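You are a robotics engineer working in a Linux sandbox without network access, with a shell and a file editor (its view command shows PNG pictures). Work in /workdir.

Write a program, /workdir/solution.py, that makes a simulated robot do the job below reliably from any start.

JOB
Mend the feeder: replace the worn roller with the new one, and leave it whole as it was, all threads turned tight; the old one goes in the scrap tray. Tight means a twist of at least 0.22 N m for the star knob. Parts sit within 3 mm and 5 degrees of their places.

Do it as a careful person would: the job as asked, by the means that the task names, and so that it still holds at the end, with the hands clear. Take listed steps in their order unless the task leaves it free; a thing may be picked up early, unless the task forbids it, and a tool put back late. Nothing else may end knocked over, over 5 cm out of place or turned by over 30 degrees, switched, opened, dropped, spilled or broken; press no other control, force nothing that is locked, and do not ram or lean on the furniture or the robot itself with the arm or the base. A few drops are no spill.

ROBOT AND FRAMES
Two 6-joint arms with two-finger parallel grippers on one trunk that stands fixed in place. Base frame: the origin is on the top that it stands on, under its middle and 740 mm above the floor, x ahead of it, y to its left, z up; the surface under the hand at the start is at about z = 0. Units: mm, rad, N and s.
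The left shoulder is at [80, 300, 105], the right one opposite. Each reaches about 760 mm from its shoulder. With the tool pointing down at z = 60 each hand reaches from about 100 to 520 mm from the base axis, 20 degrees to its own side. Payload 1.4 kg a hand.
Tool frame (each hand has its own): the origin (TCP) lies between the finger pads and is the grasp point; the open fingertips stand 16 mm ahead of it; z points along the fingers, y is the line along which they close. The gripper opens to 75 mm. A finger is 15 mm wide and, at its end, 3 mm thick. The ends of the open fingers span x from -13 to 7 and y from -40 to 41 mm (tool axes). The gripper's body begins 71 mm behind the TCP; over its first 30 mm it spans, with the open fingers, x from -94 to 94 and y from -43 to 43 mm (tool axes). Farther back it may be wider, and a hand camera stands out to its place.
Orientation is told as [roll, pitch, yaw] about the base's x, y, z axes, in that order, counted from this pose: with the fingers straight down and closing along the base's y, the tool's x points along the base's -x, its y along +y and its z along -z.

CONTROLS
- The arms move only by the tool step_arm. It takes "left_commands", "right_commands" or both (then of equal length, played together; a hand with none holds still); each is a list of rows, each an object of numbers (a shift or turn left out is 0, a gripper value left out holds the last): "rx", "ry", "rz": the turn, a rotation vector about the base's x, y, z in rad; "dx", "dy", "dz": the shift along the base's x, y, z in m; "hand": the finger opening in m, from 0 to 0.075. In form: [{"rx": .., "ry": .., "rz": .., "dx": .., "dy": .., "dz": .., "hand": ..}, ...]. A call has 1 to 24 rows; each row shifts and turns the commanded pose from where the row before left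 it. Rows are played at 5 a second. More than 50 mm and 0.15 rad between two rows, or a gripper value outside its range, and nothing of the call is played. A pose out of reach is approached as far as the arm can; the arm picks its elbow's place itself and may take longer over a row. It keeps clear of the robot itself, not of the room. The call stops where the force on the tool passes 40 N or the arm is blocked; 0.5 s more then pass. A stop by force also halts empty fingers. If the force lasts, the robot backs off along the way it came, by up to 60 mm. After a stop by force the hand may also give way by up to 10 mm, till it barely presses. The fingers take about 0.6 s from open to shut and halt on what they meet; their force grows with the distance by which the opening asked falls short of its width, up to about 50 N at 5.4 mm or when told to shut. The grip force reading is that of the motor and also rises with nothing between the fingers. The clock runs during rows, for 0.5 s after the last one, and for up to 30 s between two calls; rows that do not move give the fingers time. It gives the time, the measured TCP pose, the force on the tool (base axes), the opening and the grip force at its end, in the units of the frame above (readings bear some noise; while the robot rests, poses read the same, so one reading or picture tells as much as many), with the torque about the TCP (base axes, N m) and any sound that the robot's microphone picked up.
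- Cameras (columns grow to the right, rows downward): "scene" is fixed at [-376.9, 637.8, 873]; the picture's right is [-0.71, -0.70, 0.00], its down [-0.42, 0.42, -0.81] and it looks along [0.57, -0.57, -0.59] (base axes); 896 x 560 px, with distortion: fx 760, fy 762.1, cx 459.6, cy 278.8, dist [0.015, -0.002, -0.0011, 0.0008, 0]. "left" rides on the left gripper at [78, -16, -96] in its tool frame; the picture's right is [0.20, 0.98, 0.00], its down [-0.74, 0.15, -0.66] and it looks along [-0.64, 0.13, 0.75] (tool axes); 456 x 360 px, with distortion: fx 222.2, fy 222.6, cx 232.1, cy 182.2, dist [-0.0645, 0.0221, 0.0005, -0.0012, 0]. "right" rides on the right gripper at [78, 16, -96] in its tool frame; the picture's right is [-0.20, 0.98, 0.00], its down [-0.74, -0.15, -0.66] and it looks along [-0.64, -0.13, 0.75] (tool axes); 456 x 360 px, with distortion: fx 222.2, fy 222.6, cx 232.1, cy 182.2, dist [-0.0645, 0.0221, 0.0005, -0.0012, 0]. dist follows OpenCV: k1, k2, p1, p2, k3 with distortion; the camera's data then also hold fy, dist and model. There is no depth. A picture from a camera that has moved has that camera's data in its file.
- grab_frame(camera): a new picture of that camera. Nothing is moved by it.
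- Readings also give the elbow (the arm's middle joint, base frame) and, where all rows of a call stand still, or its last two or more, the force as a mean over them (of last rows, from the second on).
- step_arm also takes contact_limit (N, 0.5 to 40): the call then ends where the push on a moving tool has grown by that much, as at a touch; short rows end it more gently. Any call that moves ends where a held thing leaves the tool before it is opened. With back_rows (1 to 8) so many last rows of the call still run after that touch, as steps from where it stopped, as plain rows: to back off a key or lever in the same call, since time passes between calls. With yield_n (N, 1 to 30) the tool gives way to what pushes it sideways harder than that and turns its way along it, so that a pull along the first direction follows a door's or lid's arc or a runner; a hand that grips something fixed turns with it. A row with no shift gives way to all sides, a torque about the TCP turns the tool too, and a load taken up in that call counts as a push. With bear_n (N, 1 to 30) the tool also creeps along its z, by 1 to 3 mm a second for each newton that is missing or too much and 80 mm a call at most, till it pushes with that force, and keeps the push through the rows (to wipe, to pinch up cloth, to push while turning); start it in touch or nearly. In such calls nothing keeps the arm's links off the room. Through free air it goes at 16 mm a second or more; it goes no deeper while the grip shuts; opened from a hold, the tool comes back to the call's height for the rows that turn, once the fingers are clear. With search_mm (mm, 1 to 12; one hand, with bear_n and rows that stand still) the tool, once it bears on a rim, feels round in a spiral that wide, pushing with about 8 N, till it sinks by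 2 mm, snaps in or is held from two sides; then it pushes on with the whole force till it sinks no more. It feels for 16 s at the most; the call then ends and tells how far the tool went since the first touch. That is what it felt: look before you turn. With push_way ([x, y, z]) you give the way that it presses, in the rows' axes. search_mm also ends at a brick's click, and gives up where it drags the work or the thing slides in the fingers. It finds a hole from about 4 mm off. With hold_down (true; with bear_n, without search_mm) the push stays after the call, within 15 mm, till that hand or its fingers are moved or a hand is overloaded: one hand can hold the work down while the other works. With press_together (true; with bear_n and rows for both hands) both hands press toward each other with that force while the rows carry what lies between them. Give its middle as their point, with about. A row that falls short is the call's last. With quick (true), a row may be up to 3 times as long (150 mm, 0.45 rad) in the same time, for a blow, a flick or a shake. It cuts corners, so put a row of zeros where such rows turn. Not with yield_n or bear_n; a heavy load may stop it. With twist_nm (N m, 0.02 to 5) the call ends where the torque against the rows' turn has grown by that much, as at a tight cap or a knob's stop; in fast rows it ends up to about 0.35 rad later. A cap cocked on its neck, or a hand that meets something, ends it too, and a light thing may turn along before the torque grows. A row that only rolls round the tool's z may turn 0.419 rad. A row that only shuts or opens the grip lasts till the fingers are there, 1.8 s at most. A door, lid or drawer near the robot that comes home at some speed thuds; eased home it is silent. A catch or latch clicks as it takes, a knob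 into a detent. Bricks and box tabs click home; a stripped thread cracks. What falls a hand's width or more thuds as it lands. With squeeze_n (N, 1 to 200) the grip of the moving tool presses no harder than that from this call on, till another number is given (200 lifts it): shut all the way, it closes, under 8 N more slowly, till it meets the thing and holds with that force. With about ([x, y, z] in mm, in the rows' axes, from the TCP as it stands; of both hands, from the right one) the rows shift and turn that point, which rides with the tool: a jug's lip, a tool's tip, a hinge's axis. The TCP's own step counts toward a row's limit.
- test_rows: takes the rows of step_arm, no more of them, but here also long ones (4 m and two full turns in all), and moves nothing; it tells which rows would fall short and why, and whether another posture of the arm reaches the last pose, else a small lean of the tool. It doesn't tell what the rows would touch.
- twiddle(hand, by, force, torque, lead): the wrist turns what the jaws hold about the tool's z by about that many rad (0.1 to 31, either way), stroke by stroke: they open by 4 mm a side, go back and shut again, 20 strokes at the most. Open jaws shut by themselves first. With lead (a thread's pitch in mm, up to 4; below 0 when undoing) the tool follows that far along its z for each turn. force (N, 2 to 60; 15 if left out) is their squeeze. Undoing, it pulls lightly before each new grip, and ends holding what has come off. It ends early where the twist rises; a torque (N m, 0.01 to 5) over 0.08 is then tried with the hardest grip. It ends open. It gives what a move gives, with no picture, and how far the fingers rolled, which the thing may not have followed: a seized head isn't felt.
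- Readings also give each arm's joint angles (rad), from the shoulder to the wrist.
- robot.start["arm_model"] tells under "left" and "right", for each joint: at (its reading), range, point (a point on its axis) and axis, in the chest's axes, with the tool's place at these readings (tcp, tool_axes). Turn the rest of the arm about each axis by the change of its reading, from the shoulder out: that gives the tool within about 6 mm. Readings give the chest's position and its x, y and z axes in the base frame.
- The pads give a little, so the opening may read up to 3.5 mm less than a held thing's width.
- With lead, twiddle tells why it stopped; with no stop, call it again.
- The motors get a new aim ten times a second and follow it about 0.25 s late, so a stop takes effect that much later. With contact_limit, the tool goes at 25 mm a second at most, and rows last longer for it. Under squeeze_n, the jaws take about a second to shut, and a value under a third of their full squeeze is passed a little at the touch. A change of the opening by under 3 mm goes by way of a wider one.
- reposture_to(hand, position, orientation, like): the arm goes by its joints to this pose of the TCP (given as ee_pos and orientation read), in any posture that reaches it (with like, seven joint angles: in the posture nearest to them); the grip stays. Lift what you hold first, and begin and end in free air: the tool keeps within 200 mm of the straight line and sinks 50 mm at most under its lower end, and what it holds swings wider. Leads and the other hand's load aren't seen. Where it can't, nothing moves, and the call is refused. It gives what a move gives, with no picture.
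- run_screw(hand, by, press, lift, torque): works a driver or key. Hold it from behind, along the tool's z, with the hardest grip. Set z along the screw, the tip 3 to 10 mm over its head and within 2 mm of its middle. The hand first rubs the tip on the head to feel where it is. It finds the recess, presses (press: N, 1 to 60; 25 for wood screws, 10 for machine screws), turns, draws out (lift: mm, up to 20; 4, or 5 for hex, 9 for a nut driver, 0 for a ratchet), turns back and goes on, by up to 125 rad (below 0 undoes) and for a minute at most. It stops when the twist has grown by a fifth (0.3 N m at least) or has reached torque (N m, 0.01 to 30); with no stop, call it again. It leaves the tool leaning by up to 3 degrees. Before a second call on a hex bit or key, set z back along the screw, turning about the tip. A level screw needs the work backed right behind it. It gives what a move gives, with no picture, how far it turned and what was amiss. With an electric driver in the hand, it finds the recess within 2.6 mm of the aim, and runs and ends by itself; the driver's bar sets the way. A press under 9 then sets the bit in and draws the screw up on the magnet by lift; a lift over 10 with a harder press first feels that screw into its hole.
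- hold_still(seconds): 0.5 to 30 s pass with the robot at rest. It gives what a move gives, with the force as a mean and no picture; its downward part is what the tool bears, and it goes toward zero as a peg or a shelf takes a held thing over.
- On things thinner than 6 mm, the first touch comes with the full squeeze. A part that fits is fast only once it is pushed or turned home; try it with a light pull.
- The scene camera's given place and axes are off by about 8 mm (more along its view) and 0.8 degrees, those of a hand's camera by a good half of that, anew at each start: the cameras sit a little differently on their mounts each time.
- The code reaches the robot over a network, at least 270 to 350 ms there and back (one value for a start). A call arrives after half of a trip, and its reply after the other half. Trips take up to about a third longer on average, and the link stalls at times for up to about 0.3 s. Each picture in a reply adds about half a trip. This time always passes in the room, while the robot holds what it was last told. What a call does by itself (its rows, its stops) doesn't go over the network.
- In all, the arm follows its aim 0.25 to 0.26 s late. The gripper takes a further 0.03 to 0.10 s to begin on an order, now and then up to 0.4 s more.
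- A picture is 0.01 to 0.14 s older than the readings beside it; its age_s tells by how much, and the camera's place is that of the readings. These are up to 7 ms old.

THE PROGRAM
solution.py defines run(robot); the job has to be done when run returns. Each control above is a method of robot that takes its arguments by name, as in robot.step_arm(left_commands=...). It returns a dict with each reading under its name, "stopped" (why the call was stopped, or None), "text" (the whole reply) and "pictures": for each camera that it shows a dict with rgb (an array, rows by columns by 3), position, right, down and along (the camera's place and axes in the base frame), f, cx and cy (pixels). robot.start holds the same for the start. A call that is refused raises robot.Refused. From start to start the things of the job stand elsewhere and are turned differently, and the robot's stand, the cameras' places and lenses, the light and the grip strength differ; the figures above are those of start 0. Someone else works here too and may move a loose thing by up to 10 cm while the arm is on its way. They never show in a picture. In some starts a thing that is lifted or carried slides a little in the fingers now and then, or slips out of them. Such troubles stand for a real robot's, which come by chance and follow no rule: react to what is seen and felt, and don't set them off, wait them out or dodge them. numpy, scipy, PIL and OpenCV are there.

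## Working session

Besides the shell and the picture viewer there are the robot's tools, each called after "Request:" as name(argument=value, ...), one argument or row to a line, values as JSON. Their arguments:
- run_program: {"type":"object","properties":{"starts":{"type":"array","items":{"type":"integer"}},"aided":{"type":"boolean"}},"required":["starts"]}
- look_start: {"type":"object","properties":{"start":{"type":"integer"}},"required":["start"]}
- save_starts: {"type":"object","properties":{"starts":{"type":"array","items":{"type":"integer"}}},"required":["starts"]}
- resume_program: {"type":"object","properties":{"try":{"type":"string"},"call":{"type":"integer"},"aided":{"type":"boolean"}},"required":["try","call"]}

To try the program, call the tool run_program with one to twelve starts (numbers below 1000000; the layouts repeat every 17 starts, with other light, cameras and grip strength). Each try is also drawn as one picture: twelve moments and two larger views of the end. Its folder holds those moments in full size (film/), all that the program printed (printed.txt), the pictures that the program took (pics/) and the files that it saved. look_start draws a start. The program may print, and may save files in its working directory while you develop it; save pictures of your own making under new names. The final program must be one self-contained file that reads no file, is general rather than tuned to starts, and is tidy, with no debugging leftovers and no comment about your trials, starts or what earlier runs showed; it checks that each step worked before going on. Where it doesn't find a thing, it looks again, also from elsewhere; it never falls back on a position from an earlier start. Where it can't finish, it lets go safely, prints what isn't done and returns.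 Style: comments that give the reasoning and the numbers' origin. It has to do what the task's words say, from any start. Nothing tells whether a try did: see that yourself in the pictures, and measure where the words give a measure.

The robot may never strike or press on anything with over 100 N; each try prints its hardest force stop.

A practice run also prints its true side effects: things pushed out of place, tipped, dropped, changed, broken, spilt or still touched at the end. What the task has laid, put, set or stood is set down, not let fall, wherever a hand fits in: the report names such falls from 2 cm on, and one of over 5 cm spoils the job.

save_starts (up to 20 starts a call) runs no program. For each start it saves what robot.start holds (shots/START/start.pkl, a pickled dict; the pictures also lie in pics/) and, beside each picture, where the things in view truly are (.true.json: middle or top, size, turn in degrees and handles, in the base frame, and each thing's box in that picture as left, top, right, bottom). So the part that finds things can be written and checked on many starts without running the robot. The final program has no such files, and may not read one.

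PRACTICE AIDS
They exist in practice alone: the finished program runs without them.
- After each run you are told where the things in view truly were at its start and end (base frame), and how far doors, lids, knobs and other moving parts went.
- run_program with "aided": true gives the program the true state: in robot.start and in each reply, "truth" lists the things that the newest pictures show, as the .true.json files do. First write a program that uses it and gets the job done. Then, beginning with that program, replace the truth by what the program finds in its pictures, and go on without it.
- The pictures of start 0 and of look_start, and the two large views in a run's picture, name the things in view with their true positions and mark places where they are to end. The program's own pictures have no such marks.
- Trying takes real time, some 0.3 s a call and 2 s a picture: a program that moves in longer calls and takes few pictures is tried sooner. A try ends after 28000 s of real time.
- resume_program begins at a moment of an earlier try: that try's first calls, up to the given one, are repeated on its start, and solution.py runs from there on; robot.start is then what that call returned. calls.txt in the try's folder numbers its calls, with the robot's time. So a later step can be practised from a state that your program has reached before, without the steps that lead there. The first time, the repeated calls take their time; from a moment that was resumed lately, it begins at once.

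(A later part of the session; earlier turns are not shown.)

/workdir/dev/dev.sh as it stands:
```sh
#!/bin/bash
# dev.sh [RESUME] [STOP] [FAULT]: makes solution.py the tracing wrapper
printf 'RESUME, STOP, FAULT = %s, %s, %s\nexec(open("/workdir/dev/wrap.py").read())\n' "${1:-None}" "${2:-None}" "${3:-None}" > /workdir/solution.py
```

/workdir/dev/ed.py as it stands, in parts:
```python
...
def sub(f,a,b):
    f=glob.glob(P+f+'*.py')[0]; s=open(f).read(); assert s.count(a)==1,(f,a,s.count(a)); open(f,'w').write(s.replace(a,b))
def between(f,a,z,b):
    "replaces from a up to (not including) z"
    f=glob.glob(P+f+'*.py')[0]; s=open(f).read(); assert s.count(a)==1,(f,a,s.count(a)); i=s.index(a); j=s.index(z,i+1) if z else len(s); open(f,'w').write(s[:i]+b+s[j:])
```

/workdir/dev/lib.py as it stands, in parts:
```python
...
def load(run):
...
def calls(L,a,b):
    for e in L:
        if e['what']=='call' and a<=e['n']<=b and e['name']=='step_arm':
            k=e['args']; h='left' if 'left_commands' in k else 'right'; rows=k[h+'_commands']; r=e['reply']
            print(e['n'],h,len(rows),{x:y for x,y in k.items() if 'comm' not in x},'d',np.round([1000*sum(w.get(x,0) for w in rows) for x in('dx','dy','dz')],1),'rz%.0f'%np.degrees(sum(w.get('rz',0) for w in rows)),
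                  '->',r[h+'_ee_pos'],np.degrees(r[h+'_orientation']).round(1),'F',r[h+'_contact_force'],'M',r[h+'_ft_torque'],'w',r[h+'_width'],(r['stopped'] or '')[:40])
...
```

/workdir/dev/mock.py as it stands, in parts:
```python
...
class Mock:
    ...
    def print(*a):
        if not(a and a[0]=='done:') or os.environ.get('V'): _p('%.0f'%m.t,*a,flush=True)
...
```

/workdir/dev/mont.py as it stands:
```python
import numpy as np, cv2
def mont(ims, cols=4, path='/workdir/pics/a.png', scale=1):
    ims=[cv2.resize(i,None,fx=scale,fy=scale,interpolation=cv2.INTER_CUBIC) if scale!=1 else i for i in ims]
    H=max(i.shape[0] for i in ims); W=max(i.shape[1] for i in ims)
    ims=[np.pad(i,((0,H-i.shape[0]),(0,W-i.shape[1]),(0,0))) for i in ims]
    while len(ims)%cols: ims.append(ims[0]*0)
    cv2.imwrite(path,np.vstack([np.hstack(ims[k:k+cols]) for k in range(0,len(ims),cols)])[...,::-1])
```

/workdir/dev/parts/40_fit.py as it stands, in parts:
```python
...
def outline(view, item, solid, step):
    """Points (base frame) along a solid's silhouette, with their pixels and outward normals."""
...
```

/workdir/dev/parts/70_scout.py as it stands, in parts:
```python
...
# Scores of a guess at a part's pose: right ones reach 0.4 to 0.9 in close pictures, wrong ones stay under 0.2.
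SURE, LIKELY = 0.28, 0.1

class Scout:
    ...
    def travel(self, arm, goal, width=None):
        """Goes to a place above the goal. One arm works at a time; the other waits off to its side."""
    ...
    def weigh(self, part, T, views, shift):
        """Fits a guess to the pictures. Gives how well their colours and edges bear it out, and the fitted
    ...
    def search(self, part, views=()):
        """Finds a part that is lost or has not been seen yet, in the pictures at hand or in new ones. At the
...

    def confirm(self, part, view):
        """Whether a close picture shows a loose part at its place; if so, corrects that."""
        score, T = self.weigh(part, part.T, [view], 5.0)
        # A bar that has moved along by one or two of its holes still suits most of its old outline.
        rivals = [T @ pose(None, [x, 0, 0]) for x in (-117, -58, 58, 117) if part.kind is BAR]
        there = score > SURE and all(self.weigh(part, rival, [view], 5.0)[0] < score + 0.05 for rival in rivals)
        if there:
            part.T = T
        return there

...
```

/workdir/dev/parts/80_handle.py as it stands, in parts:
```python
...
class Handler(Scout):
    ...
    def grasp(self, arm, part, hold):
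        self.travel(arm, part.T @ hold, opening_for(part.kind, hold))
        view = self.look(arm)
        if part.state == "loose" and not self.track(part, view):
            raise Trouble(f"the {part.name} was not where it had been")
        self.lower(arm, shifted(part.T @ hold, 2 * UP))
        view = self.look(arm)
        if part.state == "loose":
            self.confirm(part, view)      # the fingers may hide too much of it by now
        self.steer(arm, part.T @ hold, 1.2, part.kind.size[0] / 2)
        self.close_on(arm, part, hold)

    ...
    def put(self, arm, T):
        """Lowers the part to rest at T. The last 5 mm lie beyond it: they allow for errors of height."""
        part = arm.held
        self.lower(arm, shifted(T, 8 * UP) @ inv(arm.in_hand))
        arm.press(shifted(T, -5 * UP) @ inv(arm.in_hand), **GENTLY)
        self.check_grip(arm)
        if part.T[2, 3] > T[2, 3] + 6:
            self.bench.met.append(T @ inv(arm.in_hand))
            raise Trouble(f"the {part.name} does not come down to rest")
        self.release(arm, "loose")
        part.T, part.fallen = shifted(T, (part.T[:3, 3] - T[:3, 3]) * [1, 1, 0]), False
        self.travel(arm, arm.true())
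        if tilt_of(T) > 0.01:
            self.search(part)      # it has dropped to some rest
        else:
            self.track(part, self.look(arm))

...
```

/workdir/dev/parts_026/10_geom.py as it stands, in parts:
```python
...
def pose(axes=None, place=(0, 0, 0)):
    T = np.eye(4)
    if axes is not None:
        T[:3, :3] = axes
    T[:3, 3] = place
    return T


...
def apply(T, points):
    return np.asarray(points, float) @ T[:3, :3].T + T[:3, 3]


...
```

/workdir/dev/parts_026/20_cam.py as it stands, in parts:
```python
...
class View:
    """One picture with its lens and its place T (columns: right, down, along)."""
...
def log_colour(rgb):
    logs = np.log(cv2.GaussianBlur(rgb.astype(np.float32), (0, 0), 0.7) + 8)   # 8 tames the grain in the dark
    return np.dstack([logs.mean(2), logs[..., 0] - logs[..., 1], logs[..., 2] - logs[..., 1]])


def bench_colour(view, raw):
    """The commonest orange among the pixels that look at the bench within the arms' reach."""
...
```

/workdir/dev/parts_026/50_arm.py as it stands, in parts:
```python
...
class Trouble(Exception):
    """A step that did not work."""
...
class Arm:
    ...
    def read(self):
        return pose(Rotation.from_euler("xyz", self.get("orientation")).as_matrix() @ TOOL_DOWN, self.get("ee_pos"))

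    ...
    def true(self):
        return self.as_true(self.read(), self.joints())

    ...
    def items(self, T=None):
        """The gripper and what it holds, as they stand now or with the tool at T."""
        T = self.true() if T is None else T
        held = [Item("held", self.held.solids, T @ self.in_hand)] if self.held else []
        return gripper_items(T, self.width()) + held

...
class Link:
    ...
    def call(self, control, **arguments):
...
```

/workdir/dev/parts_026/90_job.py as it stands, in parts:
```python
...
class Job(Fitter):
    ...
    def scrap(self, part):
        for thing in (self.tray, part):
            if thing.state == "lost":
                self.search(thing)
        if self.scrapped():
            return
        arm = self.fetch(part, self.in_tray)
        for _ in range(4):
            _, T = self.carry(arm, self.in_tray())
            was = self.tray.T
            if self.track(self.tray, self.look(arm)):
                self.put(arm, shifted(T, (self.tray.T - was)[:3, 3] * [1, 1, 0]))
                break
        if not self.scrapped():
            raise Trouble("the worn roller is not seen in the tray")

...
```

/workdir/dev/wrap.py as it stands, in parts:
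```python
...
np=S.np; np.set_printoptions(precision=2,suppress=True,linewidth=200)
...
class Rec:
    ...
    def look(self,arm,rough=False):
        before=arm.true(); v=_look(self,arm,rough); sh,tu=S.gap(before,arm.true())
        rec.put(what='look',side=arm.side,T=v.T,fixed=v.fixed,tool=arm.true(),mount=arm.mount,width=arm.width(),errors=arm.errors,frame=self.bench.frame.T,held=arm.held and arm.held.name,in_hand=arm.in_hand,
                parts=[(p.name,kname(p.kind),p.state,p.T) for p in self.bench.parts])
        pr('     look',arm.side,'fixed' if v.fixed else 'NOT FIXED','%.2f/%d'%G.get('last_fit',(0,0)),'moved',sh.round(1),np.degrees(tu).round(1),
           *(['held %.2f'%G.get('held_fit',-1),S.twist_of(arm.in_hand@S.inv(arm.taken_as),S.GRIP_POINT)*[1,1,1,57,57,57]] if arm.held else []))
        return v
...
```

```bash
cd /workdir/dev; cat parts/50_arm.py; cat > t_bc.py <<'EOF'
exec(open('lib.py').read())
import os
for run in sys.argv[1:]:
    L=load(run); out={}
    for e in L:
        if e['what']=='call' and e['name']=='grab_frame':
            cam=e['args']['camera']; v=View(e['reply']['pictures'][cam]); b=bench_colour(v,log_colour(v.rgb))
            out.setdefault(cam,[]).append((e['n'],b))
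    for cam,l in out.items():
        a=np.array([b for n,b in l if b is not None]); m=np.median(a,0); d=np.abs(a-m)
        print(run,cam,len(l),'None',sum(b is None for n,b in l),'median',m,'p90',np.percentile(d,90,axis=0).round(3),'max',d.max(0).round(2),
              [(n,(b-m).round(2).tolist()) for n,b in l if b is not None and np.abs(b-m)[1:].max()>0.06][:6])
EOF
python3 t_bc.py 032_start107 032_start105 032_start111 031_start16 026_start27 026_start40 025_start39 | cut -c1-420
```

```text
# ---------------------------------------------------------------- one arm

class Trouble(Exception):
    """A step that did not work."""


TURNING_ROOM = 200      # nearer to its foot than this, a hand that turns may swing its camera against the arm


def as_row(shift, turn, width=None):
    row = dict(zip(("dx", "dy", "dz", "rx", "ry", "rz"), map(float, np.r_[shift / 1000, turn])))
    return row if width is None else dict(row, hand=float(np.clip(width, 0, 75)) / 1000)


class Arm:
    """Moves one arm in true coordinates. Its readings are off by degrees, mostly through offsets in
    the wrist's joints; a Kalman filter learns these from pictures of the feeder."""

    # Spread of the filter's unknowns: joints 1 and 4 to 6 (rad), shift (mm) and tilt (rad) of the
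    # arm's foot, shift and turn of the tool, sag of joints 2 to 4, and a rest that holds only nearby.
    SPREAD = np.array([0.015, 0.035, 0.03, 0.055] + [16, 16, 1.5] + [0.012] * 2 + [0.8] * 3 + [0.004] * 3
                      + [0.005] * 3 + [0.8] * 3 + [0.004] * 3)

    # How far each joint's friction lets it trail the command (rad), measured on small moves.
    PLAY = np.array([2.5, 8.5, 7.5, 3.3, 3, 3.3]) / 1000

    def __init__(self, link, side):
        self.link, self.side = link, side
        start = link.reading
        self.chain = Chain(start["arm_model"][side], np.array(start["chest position"]))
        self.foot = self.chain.points[0] * [1, 1, 0]
        self.mount = inv(self.read()) @ View(start["pictures"][side]).given
        self.start_rates = self.chain.rates(self.chain.rest)[:3, 3:]
        self.errors, self.doubt = np.zeros(len(self.SPREAD)), np.diag(self.SPREAD ** 2)
        self.last_fix = self.read()
        # Where the tool should read, each joint's lead on that, and where the rows so far have put the command.
        self.aim, self.slack, self.command = self.read(), np.zeros(6), self.read()
        self.spare = 0.012      # the way (rad) that the command leaves to each joint
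        self.fell_short = self.too_near = False      # the last call ended early; it did so to spare the robot itself
        self.held, self.closed_to = None, None
        self.in_hand = self.taken_as = self.settled_as = None      # its pose in the tool: now, at first, since it last slid
        self.calibrated = False

    def get(self, name):
        return self.link.reading[f"{self.side}_{name}"]

    def read(self):
        return pose(Rotation.from_euler("xyz", self.get("orientation")).as_matrix() @ TOOL_DOWN, self.get("ee_pos"))

    def joints(self):
        return np.array(self.get("joint angles"))[self.chain.used]

    def width(self):
        return self.get("width")

    # -- from readings to the truth and back

    def nearness(self, T):
        shift, turn = gap(self.last_fix, T)
        return np.exp(-(np.linalg.norm(shift) + 100 * np.linalg.norm(turn)) / 80)

    def error_rates(self, q, nearness):
        """How each unknown shifts and turns the tool (a twist about the TCP) at joint angles q."""
        T, points, axes = self.chain.forward(q)
        J, tcp, none = self.chain.jacobian(T, points, axes), T[:3, 3], np.zeros((3, 3))
        wrist = J[:, 3:] - np.vstack([self.start_rates, none])     # the TCP reads right in the start pose
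        tilt = np.vstack([np.cross(np.eye(3)[:2], tcp - points[0]).T, np.eye(3)[:, :2]])
        masses = [(points[1] + points[2]) / 2, (points[2] + points[3]) / 2, (points[5] + tcp) / 2]
        sag = [J[:, k] * sum(np.cross(m - points[k], -UP) @ axes[k] for m in masses[k - 1:]) / 400 for k in (1, 2, 3)]
        return np.column_stack([J[:, 0], wrist, np.eye(6)[:, :3], tilt, np.vstack([T[:3, :3], none]),
                                np.vstack([none, T[:3, :3]]), *sag, np.eye(6) * nearness])

    def true(self):
        return self.as_true(self.read(), self.joints())

    def as_read(self, T):
        """What the arm will read when the tool is truly at T."""
        guess, q = T, None
        for _ in range(2):
            q = self.chain.solve(guess, q)
            twist = self.error_rates(self.joints() if q is None else q, self.nearness(guess)) @ self.errors
            guess = pose(rot(-twist[3:]) @ T[:3, :3], T[:3, 3] - twist[:3])
        return guess

    def as_true(self, T, q):
        return twist_pose(self.error_rates(q, self.nearness(T)) @ self.errors, T[:3, 3]) @ T

    def settle_doubt(self):
        """Lets the nearby rest fade by the way gone since the last fix; returns the rates here."""
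        keep = np.r_[np.ones(len(self.errors) - 6), np.full(6, self.nearness(self.read()))]
        self.errors = self.errors * keep
        self.doubt = self.doubt * np.outer(keep, keep) + np.diag((1 - keep ** 2) * self.SPREAD ** 2)
        self.doubt[-6:, -6:] += np.diag([0.3] * 3 + [0.001] * 3) ** 2
        self.last_fix = self.read()
        return self.error_rates(self.joints(), 1.0)

    def learn(self, rates, twist, info):
        """Takes in that a picture, with this information, moved the tool by this twist from true()."""
        before = rates @ self.doubt @ rates.T
        self.errors = self.errors + self.doubt @ rates.T @ np.linalg.solve(before, twist)
        gain = self.doubt @ rates.T @ np.linalg.solve(np.eye(6) + info @ before, info)
        self.doubt = self.doubt - gain @ rates @ self.doubt
        self.doubt = (self.doubt + self.doubt.T) / 2

    def doubt_feeder(self, T, turn):
        """Allows for a feeder that is turned from T by about this much: to the arm, that is a turn of
        its first joint and a shift of its foot."""
        way = np.zeros(len(self.errors))
        way[0], way[4:6] = self.chain.axes[0, 2], np.cross(UP, self.foot - T[:3, 3])[:2]
        self.doubt = self.doubt + turn ** 2 * np.outer(way, way)

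    def shed_error(self):
        """Drops the errors of the first joint and the foot's place, which are truly the feeder's, and
        gives the motion that this makes of all that the arm has measured."""
        error = twist_pose(np.r_[self.errors[4:6], 0, self.chain.axes[0] * self.errors[0]], self.foot)
        self.errors[[0, 4, 5]] = 0
        return inv(error)

    # -- reach

    def heading(self, place):
        return np.arctan2(place[1] - self.foot[1], place[0] - self.foot[0])

    def distance(self, place):
        return np.linalg.norm((np.asarray(place) - self.foot)[..., :2], axis=-1)

    def around(self, heading, distance, z):
        return self.foot + [distance * np.cos(heading), distance * np.sin(heading), z]

    def room(self, q):
        """The least way (rad) that any joint has left. The controller keeps the readings within their
        ranges; the true angles meet their stops 0.04 beyond, which comes first where a joint reads low."""
        room = self.chain.room(q)
        if 0 < room < 0.2:
            true = q + np.linalg.solve(self.chain.rates(q), self.error_rates(q, 0.0) @ self.errors)
            room = min(room, self.chain.room(true) + 0.025)
        return room

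    def reaches(self, T, room=0.04, spare=0.0):
        """Whether a true pose is in reach (with a spare lean), with room left for later corrections."""
        return self.room(self.chain.solve(self.leaned(self.as_read(T), spare))) > room

    def let_near(self, T):
        """Whether the controller lets the hand come to a true pose. It keeps the hand some 40 mm off the
        robot itself, so it is asked wherever the hand comes within 140 mm of a foot's or the post's axis."""
        points = apply(T, self.skin(75))[:, None, :2]
        if np.linalg.norm(points - self.foot[:2] * [[1, 1], [1, -1], [0, 0]], axis=2).min() > 140:
            return True
        T, heading = self.as_read(T), self.heading(T[:3, 3])
        halfway = (heading + self.heading(self.command[:3, 3])) / 2
        way = [self.command, tool_pose(self.around(halfway, 220, 175), halfway),
               pose(T[:3, :3], self.around(heading, max(self.distance(T[:3, 3]), TURNING_ROOM), T[2, 3] + 60)), T]
        rows = [as_row(*gap(a, b)) for a, b in zip(way, way[1:])]
        falling_short = self.link.call("test_rows", **{f"{self.side}_commands": rows})["text"].partition("(")[0]
        return str(len(rows)) not in falling_short

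    def leaned(self, T, angle, pivot=None):
        """The pose with the fingers leaned away from the arm's foot, which gains reach and height.
        It turns about the pivot (tool frame), or about the TCP."""
        axis = np.cross(unit((T[:3, 3] - self.foot) * [1, 1, 0]), UP)
        return twist_pose(np.r_[0, 0, 0, axis * angle], T[:3, 3] if pivot is None else apply(T, pivot)) @ T

    def least_lean(self, T, room=0.02, pivot=None, most=0.7):
        """The least outward lean at which a pose (as read) leaves each joint this much room, with
        the joint angles there; (inf, None) where no lean up to the most helps."""
        low, high = 0.0, np.inf
        for angle in [a for a in (0.0, 0.05, 0.15, 0.3, 0.5) if a < most] + [most]:
            q = self.chain.solve(self.leaned(T, angle, pivot))
            if self.room(q) >= room:
                high = angle
                break
            low = angle
        if high > most:
            return np.inf, None
        while high - low > 0.008:
            middle = (low + high) / 2
            trial = self.chain.solve(self.leaned(T, middle, pivot), q)
            low, high, q = (low, middle, trial) if self.room(trial) >= room else (middle, high, q)
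        return high, q

    # -- moving

    def play(self, rows, **options):
        """Plays rows of (shift in mm, turn, opening in mm or None)."""
        commands = [as_row(*row) for row in rows]
        for shift, turn, _ in rows:
            self.command = pose(rot(turn) @ self.command[:3, :3], self.command[:3, 3] + shift)
        for first in range(0, len(commands), 24):
            reply = self.link.call("step_arm", **{f"{self.side}_commands": commands[first:first + 24]}, **options)
            self.fell_short, self.too_near = "out of reach" in reply["text"], "would meet" in reply["text"]
            self.spare += 0.015 * (self.fell_short and not self.too_near)
            if reply["stopped"] or self.fell_short:
                self.aim, self.slack, self.command = self.read(), np.zeros(6), self.read()
                return False
        return True

    def drive(self, steps, **options):
        """Goes on from the last command through steps of (pose as read, opening), a row each where
        the row limits allow. Each joint is led by its play in the way that it moves."""
        pivot = self.in_hand[:3, 3] if self.held else None
        longest = 3.0 if options.get("quick") else 1.0
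        aim, slack, rows = self.aim, self.slack, []
        command = twist_pose(self.chain.rates(self.joints()) @ slack, aim[:3, 3]) @ aim
        # Sag and friction keep the true command up to 10 mm off that; it is the one that must stay in reach.
        lead, lead_turn = gap(command, self.command)

        def commanded(T):
            return pose(rot(lead_turn) @ T[:3, :3], T[:3, 3] + lead)

        before = self.chain.solve(commanded(aim), self.joints())
        for aim, width in steps:
            lean, q = self.least_lean(commanded(aim), self.spare, pivot)
            if q is None:
                raise Trouble(f"the {self.side} arm cannot reach {np.round(aim[:3, 3])}")
            aim = self.leaned(aim, lean, pivot)
            moved = q - (q if before is None else before)
            slack, before = np.where(np.abs(moved) > 0.0015, np.sign(moved) * self.PLAY, slack), q
            goal = twist_pose(self.chain.rates(q) @ slack, aim[:3, 3]) @ aim
            shift, turn = gap(command, goal)
            count = int(np.ceil(max(np.linalg.norm(shift) / 48, np.linalg.norm(turn) / 0.146, 1e-6) / longest))
            rows += [(shift / count, turn / count, width)] * count
            command = goal
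        self.aim, self.slack = aim, slack
        return self.play(rows, **options)

    def anchor(self):
        """In free air the tool is where it has been told to be: this takes up sag and load."""
        self.aim = self.read()

    def line(self, start, goal, pace):
        """Steps along a straight line between two poses (as read), at most pace mm each."""
        shift, turn = gap(start, goal)
        count = int(np.ceil(max(np.linalg.norm(shift) / pace, np.linalg.norm(turn) / 0.12, 1e-6)))
        return [(pose(rot(turn * k / count) @ start[:3, :3], start[:3, 3] + shift * k / count), None)
                for k in range(1, count + 1)]

    def move(self, T, pace=20.0, **options):
        """Straight to a true pose, from free air."""
        self.anchor()
        return self.press(T, pace, **options)

    def press(self, T, pace=5.0, **options):
        """The same from the last command, so that the way that a contact holds back is not added again."""
        return self.drive(self.line(self.aim, self.as_read(T), pace), **options)

    def grip(self, width, **options):
        return self.play([(np.zeros(3), np.zeros(3), width)], **options)

    def hold(self, part, in_hand, width):
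        self.held, self.closed_to, part.state = part, width, "held"
        self.in_hand = self.taken_as = self.settled_as = in_hand

    def items(self, T=None):
        """The gripper and what it holds, as they stand now or with the tool at T."""
        T = self.true() if T is None else T
        held = [Item("held", self.held.solids, T @ self.in_hand)] if self.held else []
        return gripper_items(T, self.width()) + held

    def skin(self, width):
        """Points all over the gripper (tool frame), with its camera: a 20 mm cube, just behind the lens, on a stalk."""
        camera = apply(self.mount, [0, 0, -10])
        return np.vstack([BODY_SKIN, camera + BALL * 0.45, np.linspace([16, 0, -98], camera + 8 * UP, 8)]
                         + [FINGER_SKIN[side] + [0, side * width / 2, 0] for side in (-1, 1)])

    def links(self):
        """The arm from its foot to its wrist, and its camera, for what it hides or could be taken for."""
        _, joints, axes = self.chain.forward(self.joints())
        bend = unit(np.cross(axes[2], joints[3] - joints[2]))
        ends = np.vstack([self.foot, joints[1:3], joints[2] + 60 * bend * np.sign(bend[2]), joints[3:]])      # the forearm is cranked
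        limbs = [Solid(np.vstack([a + BALL, b + BALL]), "black") for a, b in zip(ends, ends[1:])]
        limbs.append(Solid((self.true() @ self.mount)[:3, 3] + BALL / 2, "black"))
        return [Item("robot", limbs, np.eye(4)), Item("robot", FOOT_PLATE, pose(None, self.foot))]


class Link:
    """The robot, with its newest reading and the bench's colour in each camera."""

    def __init__(self, robot):
        self.robot, self.reading, self.bench = robot, robot.start, {}

    def call(self, control, **arguments):
        try:
            reply = getattr(self.robot, control)(**arguments)
        except self.robot.Refused as refusal:
            raise Trouble(f"{control} was refused: {refusal}") from None
        if "left_ee_pos" in reply:
            self.reading = reply
        return reply

    def view(self, camera, picture=None):
        view = View(picture or self.call("grab_frame", camera=camera)["pictures"][camera])
        raw = log_colour(view.rgb)
        bench = bench_colour(view, raw)
        if bench is not None:
            self.bench[camera] = bench
        view.colour = (raw - self.bench.get(camera, np.array([4.8, 0.18, -0.23]))).astype(np.float32)
        return view
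032_start107 scene 2 None 0 median [ 4.76  0.15 -0.18] p90 [0.01 0.   0.  ] max [0.01 0.   0.  ] []
032_start107 left 32 None 0 median [ 4.97  0.15 -0.19] p90 [0.75 0.1  0.41] max [0.83 0.11 0.43] [(56, [-0.8299999833106995, 0.10999999940395355, -0.4099999964237213]), (65, [-0.75, 0.10999999940395355, -0.4099999964237213]), (74, [-0.800000011920929, 0.10000000149011612, -0.4099999964237213]), (83, [-0.7900000214576721, 0.10999999940395355, -0.4300000071525574]), (92, [-0.7400000095367432, 0.10999999940395355, -0.41
032_start105 scene 2 None 0 median [ 4.67  0.2  -0.25] p90 [0. 0. 0.] max [0. 0. 0.] []
032_start105 left 85 None 0 median [ 4.68  0.18 -0.21] p90 [0.14 0.01 0.01] max [0.51 0.08 0.39] [(122, [-0.5099999904632568, 0.07999999821186066, -0.36000001430511475]), (127, [-0.49000000953674316, 0.07999999821186066, -0.38999998569488525])]
032_start111 scene 2 None 0 median [ 4.85  0.2  -0.23] p90 [0.03 0.   0.  ] max [0.03 0.   0.  ] []
032_start111 left 26 None 0 median [ 4.82  0.18 -0.22] p90 [0.09 0.   0.  ] max [0.14 0.01 0.01] []
031_start16 scene 3 None 0 median [ 4.82  0.2  -0.21] p90 [0.02 0.   0.  ] max [0.03 0.   0.  ] []
031_start16 left 88 None 0 median [ 4.72  0.19 -0.2 ] p90 [0.12 0.   0.  ] max [0.24 0.01 0.01] []
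031_start16 right 17 None 0 median [ 4.95  0.09 -0.14] p90 [0.27 0.01 0.01] max [0.43 0.01 0.01] []
026_start27 scene 2 None 0 median [ 5.08  0.13 -0.22] p90 [0. 0. 0.] max [0. 0. 0.] []
026_start27 left 47 None 0 median [ 5.16  0.13 -0.23] p90 [0.16 0.01 0.01] max [0.25 0.01 0.01] []
026_start27 right 16 None 0 median [ 5.11  0.12 -0.22] p90 [0.18 0.01 0.01] max [0.22 0.01 0.01] []
026_start40 scene 2 None 0 median [ 4.91  0.12 -0.19] p90 [0.04 0.   0.  ] max [0.04 0.   0.  ] []
026_start40 left 58 None 0 median [ 4.78  0.17 -0.18] p90 [0.12 0.   0.01] max [0.23 0.01 0.01] []
025_start39 scene 2 None 0 median [ 4.99  0.17 -0.21] p90 [0.02 0.   0.  ] max [0.02 0.   0.  ] []
025_start39 left 51 None 0 median [ 4.99  0.18 -0.21] p90 [0.16 0.   0.01] max [0.28 0.01 0.01] []
025_start39 right 16 None 0 median [ 5.02  0.15 -0.21] p90 [0.16 0.01 0.01] max [0.21 0.01 0.02] []
```

```bash
cd /workdir/dev; cp -r parts parts_032; cat ed.py; head -20 parts/10_geom.py; cat head.txt; python3 - <<'EOF'
exec(open('/workdir/dev/ed.py').read())
between('50','    def view(self, camera, picture=None):',None,'''    def view(self, camera, picture=None):
        """The bench keeps its hue in a camera. So a picture that gives it another one, because it is
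        filled by the worn roller or the collars, goes by the earlier pictures."""
        view = View(picture or self.call("grab_frame", camera=camera)["pictures"][camera])
        raw, so_far = log_colour(view.rgb), self.bench.setdefault(camera, [])
        bench = bench_colour(view, raw)
        so_far += [] if bench is None else [bench]
        usual = np.median(so_far or [(4.8, 0.18, -0.23)], axis=0)
        if bench is None or np.abs(bench - usual)[1:].max() > 0.05:
            bench = usual
        view.colour = (raw - bench).astype(np.float32)
        return view
''')
between('70','    def confirm(self, part, view):',None,'''    def confirm(self, part, view, least=SURE):
        """Whether a close picture shows a loose part at its place; if so, corrects that."""
        score, T = self.weigh(part, part.T, [view], 5.0)
        # A bar that has moved along by one or two of its holes still suits most of its old outline.
        rivals = [T @ pose(None, [x, 0, 0]) for x in (-117, -58, 58, 117) if part.kind is BAR]
        there = score > least and all(self.weigh(part, rival, [view], 5.0)[0] < score + 0.05 for rival in rivals)
        if there:
            part.T = T
        return there

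    def track(self, arm, part):
        """The same with a new picture, but a part that is not seen there is searched for. A glint can hide it
        from one side: if it turns up at its place after all, the hand comes back and a faint likeness will do."""
        was, tool, width = part.T, arm.true(), None if arm.held else arm.width()
        view = self.look(arm)
        if self.confirm(part, view):
            return True
        self.search(part, [view])
        if part.state != "loose" or cdist(apply(was, part.kind.skin), apply(part.T, part.kind.skin)).min(1).max() > 7:
            return False
        part.T = was
        self.travel(arm, tool, width)
        self.confirm(part, self.look(arm), FAINT)
        return True
''')
sub('70','''SURE, LIKELY = 0.28, 0.1''','''SURE, LIKELY, FAINT = 0.28, 0.1, 0.03''')
sub('80','''        view = self.look(arm)
        if part.state == "loose" and not self.track(part, view):
            raise Trouble(f"the {part.name} was not where it had been")
''','''        if part.state != "loose":
            self.look(arm)
        elif not self.track(arm, part):
            raise Trouble(f"the {part.name} was not where it had been")
''')
sub('80','self.track(part, self.look(arm))','self.track(arm, part)')
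sub('90','self.track(self.tray, self.look(arm))','self.track(arm, self.tray)')
EOF
grep -n "import" parts/*.py; grep -n "link.bench\|\.bench\[" parts/*.py mock.py lib.py wrap.py spy.py t_find2.py
```

```text
P='/workdir/dev/parts/'
import glob
def sub(f,a,b):
    f=glob.glob(P+f+'*.py')[0]; s=open(f).read(); assert s.count(a)==1,(f,a,s.count(a)); open(f,'w').write(s.replace(a,b))
def between(f,a,z,b):
    "replaces from a up to (not including) z"
    f=glob.glob(P+f+'*.py')[0]; s=open(f).read(); assert s.count(a)==1,(f,a,s.count(a)); i=s.index(a); j=s.index(z,i+1) if z else len(s); open(f,'w').write(s[:i]+b+s[j:])
from itertools import chain, combinations, product

import numpy as np
import cv2
from scipy.spatial import ConvexHull
from scipy.spatial.transform import Rotation

# ---------------------------------------------------------------- poses (4x4, mm and rad)

UP = np.array([0.0, 0.0, 1.0])
TOOL_DOWN = np.diag([-1.0, 1.0, -1.0])      # the tool's axes at orientation [0, 0, 0]


def rot(vector):
    return cv2.Rodrigues(np.asarray(vector, float))[0]


def rotvec(matrix):
    return Rotation.from_matrix(matrix).as_rotvec()

"""Mends the feeder: takes off the knobs, the bar and the worn roller's collar, scraps the worn roller, and
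builds it all up again with the new one. Lengths are in mm, angles in rad, poses are 4x4 matrices.

The arms read degrees wrong, so every close picture is fitted to the feeder's known outline and corrects
them. Every step checks its result and can be begun again from the state that it finds."""
parts/10_geom.py:1:from itertools import chain, combinations, product
parts/10_geom.py:3:import numpy as np
parts/10_geom.py:4:import cv2
parts/10_geom.py:5:from scipy.spatial import ConvexHull
parts/10_geom.py:6:from scipy.spatial.transform import Rotation
```

```bash
cd /workdir/dev; python3 - <<'EOF'
exec(open('/workdir/dev/ed.py').read())
sub('10','from scipy.spatial import ConvexHull\n','from scipy.spatial import ConvexHull\nfrom scipy.spatial.distance import cdist\n')
EOF
cat spy.py | head -40; cat ../solution.py; (timeout 500 python3 mock.py 5 3 m 2>&1 | tail -4)
```

```text
# development only: traces the job's steps
import functools
def _brief(x):
    if isinstance(x,Arm): return x.side
    if isinstance(x,Item): return x.name
    if isinstance(x,np.ndarray) and x.shape==(4,4): return f'<{x[:3,3].round(1).tolist()} y{np.degrees(yaw_of(x)):.0f} t{np.degrees(min(tilt_of(x),np.pi-tilt_of(x))):.0f}>'
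    if isinstance(x,Winder): return f'W({x.arm.side},{x.lean},{np.degrees(x.half):.0f})'
    if isinstance(x,(tuple,)): return '('+','.join(_brief(y) for y in x)+')'
    if isinstance(x,(float,np.floating)): return f'{x:.2f}'
    if isinstance(x,(int,bool,str,np.bool_)) or x is None: return str(x)
    if isinstance(x,np.ndarray) and x.size<7: return str(x.round(1))
    return '_'
def _trace(cls,name,extra=None):
    f=getattr(cls,name)
    @functools.wraps(f)
    def g(self,*a,**k):
        t=time.process_time(); r=f(self,*a,**k)
        print('  ',name,*[_brief(x) for x in a],'->',_brief(r),extra(self,r,*a) if extra else '','%.1fs'%(time.process_time()-t) if time.process_time()-t>1.5 else '')
        return r
    setattr(cls,name,g)
for c,ns in ((Scout,'calibrate search locate inspect track'),(Handler,'plan plan_awkward drag take put insert ease push_to line_up feel_around carry'),(Fitter,'winder sight_knob start_thread'),(Winder,'pulls_off wring')):
    for n in ns.split(): _trace(c,n)
RESUME, STOP, FAULT = None, None, {"drops":3}
exec(open("/workdir/dev/wrap.py").read())
76    MOCK moved new [-12.97  67.89   0.  ]
347 the new roller was not where it had been
362    MOCK moved bar [-0.95  1.13  0.  ]
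RESULT ['5', '3', 'm'] ('OK', [0.43, 0.32]) tests 5 sim 651 calls 279 pics 70 cpu 31 (mock 16)
```

Request:
run_program(
  starts=[111,107],
  aided=true,
)

```text
start 111: the program ran to its end; ended at 842 s after 369 calls; force stops 0; side effects: none; picture: runs/033_start111/film.png
truly, at the start (base frame, mm): rubber roller middle [320.0, 360.0, 43.0], turned -90.0 degrees; brass collar middle [320.0, 360.0, 73.0], turned -90.0 degrees; new roller middle [134.0, 441.0, 21.0], turned 156.0 degrees; brass collar middle [320.0, 300.0, 73.0], turned -90.0 degrees; rubber roller middle [320.0, 240.0, 43.0], turned -90.0 degrees; brass collar middle [320.0, 240.0, 73.0], turned -90.0 degrees; bridge bar middle [320.0, 300.0, 90.0], turned -90.0 degrees; star knob middle [320.0, 415.0, 110.0], turned -90.0 degrees; star knob middle [320.0, 185.0, 110.0], turned -90.0 degrees; worn roller middle [320.0, 300.0, 43.0], turned -90.0 degrees; leaflet middle [620.0, 294.0, 133.0], turned -93.0 degrees; edge band roll middle [650.0, -200.0, 11.0], turned -65.0 degrees; scrap tray middle [155.0, 48.0, 18.0], turned -67.0 degrees
truly, at the end (base frame, mm): rubber roller middle [320.0, 360.0, 43.0], turned -90.0 degrees; brass collar middle [320.0, 360.0, 73.0], turned -90.0 degrees; new roller middle [320.0, 300.0, 43.0], turned -21.0 degrees; brass collar middle [320.0, 300.0, 73.0], turned -98.0 degrees; rubber roller middle [320.0, 240.0, 43.0], turned -90.0 degrees; brass collar middle [320.0, 240.0, 73.0], turned -90.0 degrees; bridge bar middle [320.0, 299.0, 90.0], turned -90.0 degrees; star knob middle [320.0, 415.0, 110.0], turned 24.0 degrees; star knob middle [320.0, 185.0, 110.0], turned -26.0 degrees; worn roller middle [151.0, 55.0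, 25.0], turned 120.0 degrees
126 #41 INJECTED drop of left knob at [312.8, 454.2, 131.1]
128 #43 the left knob slipped out of the fingers
244 #108 done: take off the left knob
350 #139 done: take off the right knob
381 #160 done: take off the bar
395 #167 INJECTED drop of collar at [319.1, 300.3, 119.2]
398 #169 the collar slipped out of the fingers
436 #194 done: take off the collar
467 #212 done: put the worn roller in the scrap tray
478 #217 the left hand met something on its way down
494 #228 INJECTED drop of new roller at [136.2, 437.4, 91.2]
497 #230 the new roller slipped out of the fingers
542 #256 done: put on the new roller
570 #273 done: put on the collar
596 #290 done: put on the bar
719 #331 done: put on the right knob
838 #368 done: put on the left knob
842 #369 END real 1240 cpu 57

start 107: the program ran to its end; ended at 959 s after 406 calls; force stops 0; side effects: none; picture: runs/033_start107/film.png
truly, at the start (base frame, mm): rubber roller middle [370.0, 110.0, 43.0], turned -90.0 degrees; brass collar middle [370.0, 110.0, 73.0], turned -90.0 degrees; new roller middle [357.0, 286.0, 21.0], turned -131.0 degrees; brass collar middle [370.0, 50.0, 73.0], turned -90.0 degrees; rubber roller middle [370.0, -10.0, 43.0], turned -90.0 degrees; brass collar middle [370.0, -10.0, 73.0], turned -90.0 degrees; bridge bar middle [370.0, 50.0, 90.0], turned -90.0 degrees; star knob middle [370.0, 165.0, 110.0], turned -90.0 degrees; star knob middle [370.0, -65.0, 110.0], turned -90.0 degrees; worn roller middle [370.0, 50.0, 43.0], turned -90.0 degrees; scrap tray top [206.0, -167.0, 4.0], turned -107.0 degrees; scrap tray middle [206.0, -167.0, 18.0], turned -107.0 degrees; leaflet middle [604.0, 96.0, 133.0], turned -82.0 degrees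; edge band roll middle [700.0, -450.0, 11.0], turned -65.0 degrees
truly, at the end (base frame, mm): rubber roller middle [370.0, 110.0, 43.0], turned -90.0 degrees; brass collar middle [370.0, 110.0, 73.0], turned -90.0 degrees; new roller middle [370.0, 50.0, 43.0], turned -55.0 degrees; brass collar middle [370.0, 50.0, 73.0], turned 44.0 degrees; rubber roller middle [370.0, -10.0, 43.0], turned -90.0 degrees; brass collar middle [370.0, -10.0, 73.0], turned -90.0 degrees; bridge bar middle [369.0, 51.0, 90.0], turned -90.0 degrees; star knob middle [370.0, 165.0, 110.0], turned 32.0 degrees; star knob middle [370.0, -65.0, 110.0], turned 156.0 degrees; worn roller middle [205.0, -166.0, 25.0], turned -136.0 degrees; scrap tray top [206.0, -167.0, 4.0], turned -107.0 degrees; scrap tray middle [206.0, -167.0, 18.0], turned -107.0 degrees
134 #45 INJECTED drop of left knob at [331.9, 162.5, 131.8]
137 #47 the left knob slipped out of the fingers
218 #87 done: take off the left knob
362 #136 done: take off the right knob
396 #153 done: take off the bar
423 #169 done: take off the collar
457 #191 done: put the worn roller in the scrap tray
494 #212 done: put on the new roller
528 #233 done: put on the collar
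547 #244 INJECTED drop of bar at [268.2, 196.2, 75.1]
550 #246 the bar slipped out of the fingers
615 #290 done: put on the bar
639 #298 the right knob was not where it had been
773 #342 done: put on the right knob
804 #355 INJECTED drop of left knob at [273.1, 36.9, 84.5]
806 #357 the left knob slipped out of the fingers
952 #405 done: put on the left knob
959 #406 END real 1446 cpu 81
```

```bash
cd /workdir/dev; grep -n "#21[2-9] \|#22[0-9] " ../runs/033_start111/trace.txt | cut -c1-200; python3 - <<'EOF'
exec(open('lib.py').read())
L=load('033_start111'); calls(L,212,226)
print([e['reply']['text'] for e in L if e['what']=='call' and e['n']==217][0][:600])
EOF
grep -n "#29[0-9] \|#30[0-9] " ../runs/033_start107/trace.txt | cut -c1-200; grep -h "met something" ../runs/*/trace.txt | wc -l;  grep "met something" ../runs/*/trace.txt
```

```text
131:467 #212      look left NOT FIXED 0.00/0 moved [0. 0. 0.] [0. 0. 0.]
132:467 #212    track left worn roller -> True  
133:467 #212    put left <[151.8, 51.0, 4.8] y-150 t0> -> None  
134:467 #212 done: put the worn roller in the scrap tray
135:467 #212   STATE 5 call 212
136:467 #213    plan new roller _ _ None -> (left,<[0.0, 0.0, 37.0] y60 t0>)  
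137:476 #216      look left NOT FIXED 0.90/26 moved [0. 0. 0.] [0. 0. 0.]
138:476 #216    track left new roller -> True  
139:478 #217 the left hand met something on its way down
140:478 #218    plan new roller _ _ None -> (left,<[0.0, 0.0, 37.0] y90 t0>)  
141:482 #220      look left NOT FIXED 1.00/7 moved [0. 0. 0.] [0. 0. 0.]
142:482 #220    track left new roller -> True  
143:485 #222      look left NOT FIXED 0.00/0 moved [0. 0. 0.] [0. 0. 0.]
144:490 #226      look left NOT FIXED 0.00/0 moved [0. 0. 0.] [0. 0. 0.] held 0.93 [ 0.36  0.26  0.12 -0.02  0.59  0.06]
145:490 #226    take left new roller <[0.0, 0.0, 37.0] y90 t0> -> None  
146:494 #228 INJECTED drop of new roller at [136.2, 437.4, 91.2]
214 left 24 {} d [ 15.5 410.8  -9.5] rz129 -> [172.2, 465.0, 72.6] [ 1.4  1.4 52.9] F [-0.3, -0.3, 0.3] M [0.0, -0.04, -0.05] w 65.8 
215 left 3 {} d [-38.  -29.7   0.2] rz6 -> [135.4, 437.4, 73.1] [ 1.4  1.4 58.8] F [1.5, 1.8, 0.9] M [0.02, -0.06, 0.04] w 65.8 
217 left 2 {'contact_limit': 20} d [ -0.9   0.1 -36.1] rz-1 -> [134.3, 435.9, 45.8] [ 1.4  2.2 58.3] F [-0.9, 0.1, 0.5] M [-0.04, 0.0, 0.02] w 65.8 
219 left 11 {} d [-1.1 -2.2 25.9] rz30 -> [133.8, 435.2, 71.0] [ 1.8  0.9 87.3] F [2.4, 1.2, 1.3] M [0.01, 0.0, 0.03] w 65.8 
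221 left 2 {'contact_limit': 20} d [  0.9   1.5 -34.3] rz1 -> [132.4, 435.4, 39.0] [ 2.   1.6 88.4] F [1.9, 1.1, 2.0] M [-0.01, 0.02, 0.03] w 65.8 
223 left 1 {} d [2.  2.4 0.4] rz3 -> [134.7, 437.0, 37.2] [ 1.7  0.3 91.1] F [2.1, 2.9, 0.3] M [-0.03, 0.04, -0.03] w 65.8 
224 left 1 {} d [0. 0. 0.] rz0 -> [134.7, 437.6, 37.2] [ 1.7  0.2 91.2] F [1.2, 1.1, 1.0] M [0.01, -0.01, -0.01] w 47.0 
225 left 2 {'contact_limit': 30} d [ 1.8  3.6 23.4] rz0 -> [136.0, 438.1, 56.3] [ 1.5 -0.5 91.5] F [0.8, 0.9, -3.2] M [0.0, -0.01, 0.01] w 47.0 
t: 478.4
left_ee_pos: [134.3, 435.9, 45.8]
left_orientation: [0.024, 0.038, 1.017]
left_contact_force: [-0.9, 0.1, 0.5]
left_ft_torque: [-0.04, 0.0, 0.02]
left_width: 65.8
left_finger_force: 0.0
left_joint angles: [-1.037, -0.195, 0.0, 2.328, 1.047, 1.595, -0.019]
left_elbow: [44.1, 272.9, 364.0]
left hand out of reach, approached as far as the arm can: row 2 (row 2: the arm would meet the robot's body; short by 7.0 mm and 0.0 rad)
right_ee_pos: [173.7, -484.9, 175.9]
right_orientation: [-0.003, 0.009, -1.007]
right_contact_force: [-0.2, 0.0, 0.3]
right_ft_torque: [0.0, 0.02, 0.01]
right_width
173:615 #290    insert left -> None  
174:615 #290 done: put on the bar
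175:615 #290   STATE 8 call 290
176:615 #290    winder right knob -> W(right,0.26,60)  
177:615 #290    plan right knob _ _ _ -> (right,<[-2.6, 0.0, 23.7] y-0 t15>)  
178:628 #294      look right fixed 0.74/105 moved [ 0.3 -0.8  0. ] [ 0.1 -0.  -0.1]
179:628 #294    locate right knob _ 0.10 -> True  1.6s
180:634 #296      look right fixed 0.86/102 moved [1.3 0.3 0.9] [ 0.3 -0.1 -0.2]
181:639 #298      look right fixed 0.84/51 moved [ 0.1  0.  -0.3] [-0.  -0.   0.1]
182:639 #298    locate right knob _ 0.28 -> True  2.2s
183:639 #298    inspect right knob -> True  2.8s
184:639 #298    search right knob _ -> None  4.4s
185:639 #298    track right right knob -> False  4.5s
186:639 #298 the right knob was not where it had been
187:639 #298    winder right knob -> W(right,0.26,60)  
188:639 #298    plan right knob _ _ _ -> (right,<[-1.3, -2.2, 23.7] y60 t15>)  
189:645 #300      look right fixed 0.95/168 moved [ 0.4  0.5 -0.4] [-0.2 -0.1  0. ]
190:645 #300    track right right knob -> True  
191:649 #302      look right fixed 0.78/98 moved [ 0.1  0.4 -0.1] [ 0.  -0.1 -0.1]
192:654 #305      look right fixed 0.83/129 moved [ 0.5  0.4 -0.1] [ 0.  0. -0.] held 0.88 [-0.36 -0.29 -0.15  0.   -0.16  0.01]
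193:654 #305    take right right knob <[-1.3, -2.2, 23.7] y60 t15> -> None  
194:658 #306    carry right _ -> (_,<[373.7, -64.8, 97.0] y3 t0>)  
195:658 #307      look right fixed 0.97/347 moved [ 1.6 -1.2 -0.3] [-0.1  0.5 -0.1] held 0.91 [-0.34 -0.36 -0.17  0.   -0.16 -0.07]
10
../runs/017_start26/trace.txt:334 #132 the left hand met something on its way down
../runs/018_start28/trace.txt:439 #11 the left hand met something on its way down
../runs/018_start28/trace.txt:442 #14 the left hand met something on its way down
../runs/018_start28/trace.txt:446 #17 the left hand met something on its way down
../runs/018_start28/trace.txt:450 #20 the left hand met something on its way down
../runs/018_start28/trace.txt:453 #23 the left hand met something on its way down
../runs/018_start28/trace.txt:453 #23 giving up, as the left hand met something on its way down; not done: put on the bar, put on the right knob, put on the left knob
../runs/026_start31/trace.txt:426 #164 the left hand met something
../runs/031_start2/trace.txt:131 #45 the left hand met something on its way down
../runs/033_start111/trace.txt:478 #217 the left hand met something on its way down
```

```bash
cd /workdir; dev/dev.sh; cat solution.py; cp -r dev/parts dev/parts_034
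```

```text
RESUME, STOP, FAULT = None, None, None
exec(open("/workdir/dev/wrap.py").read())
```

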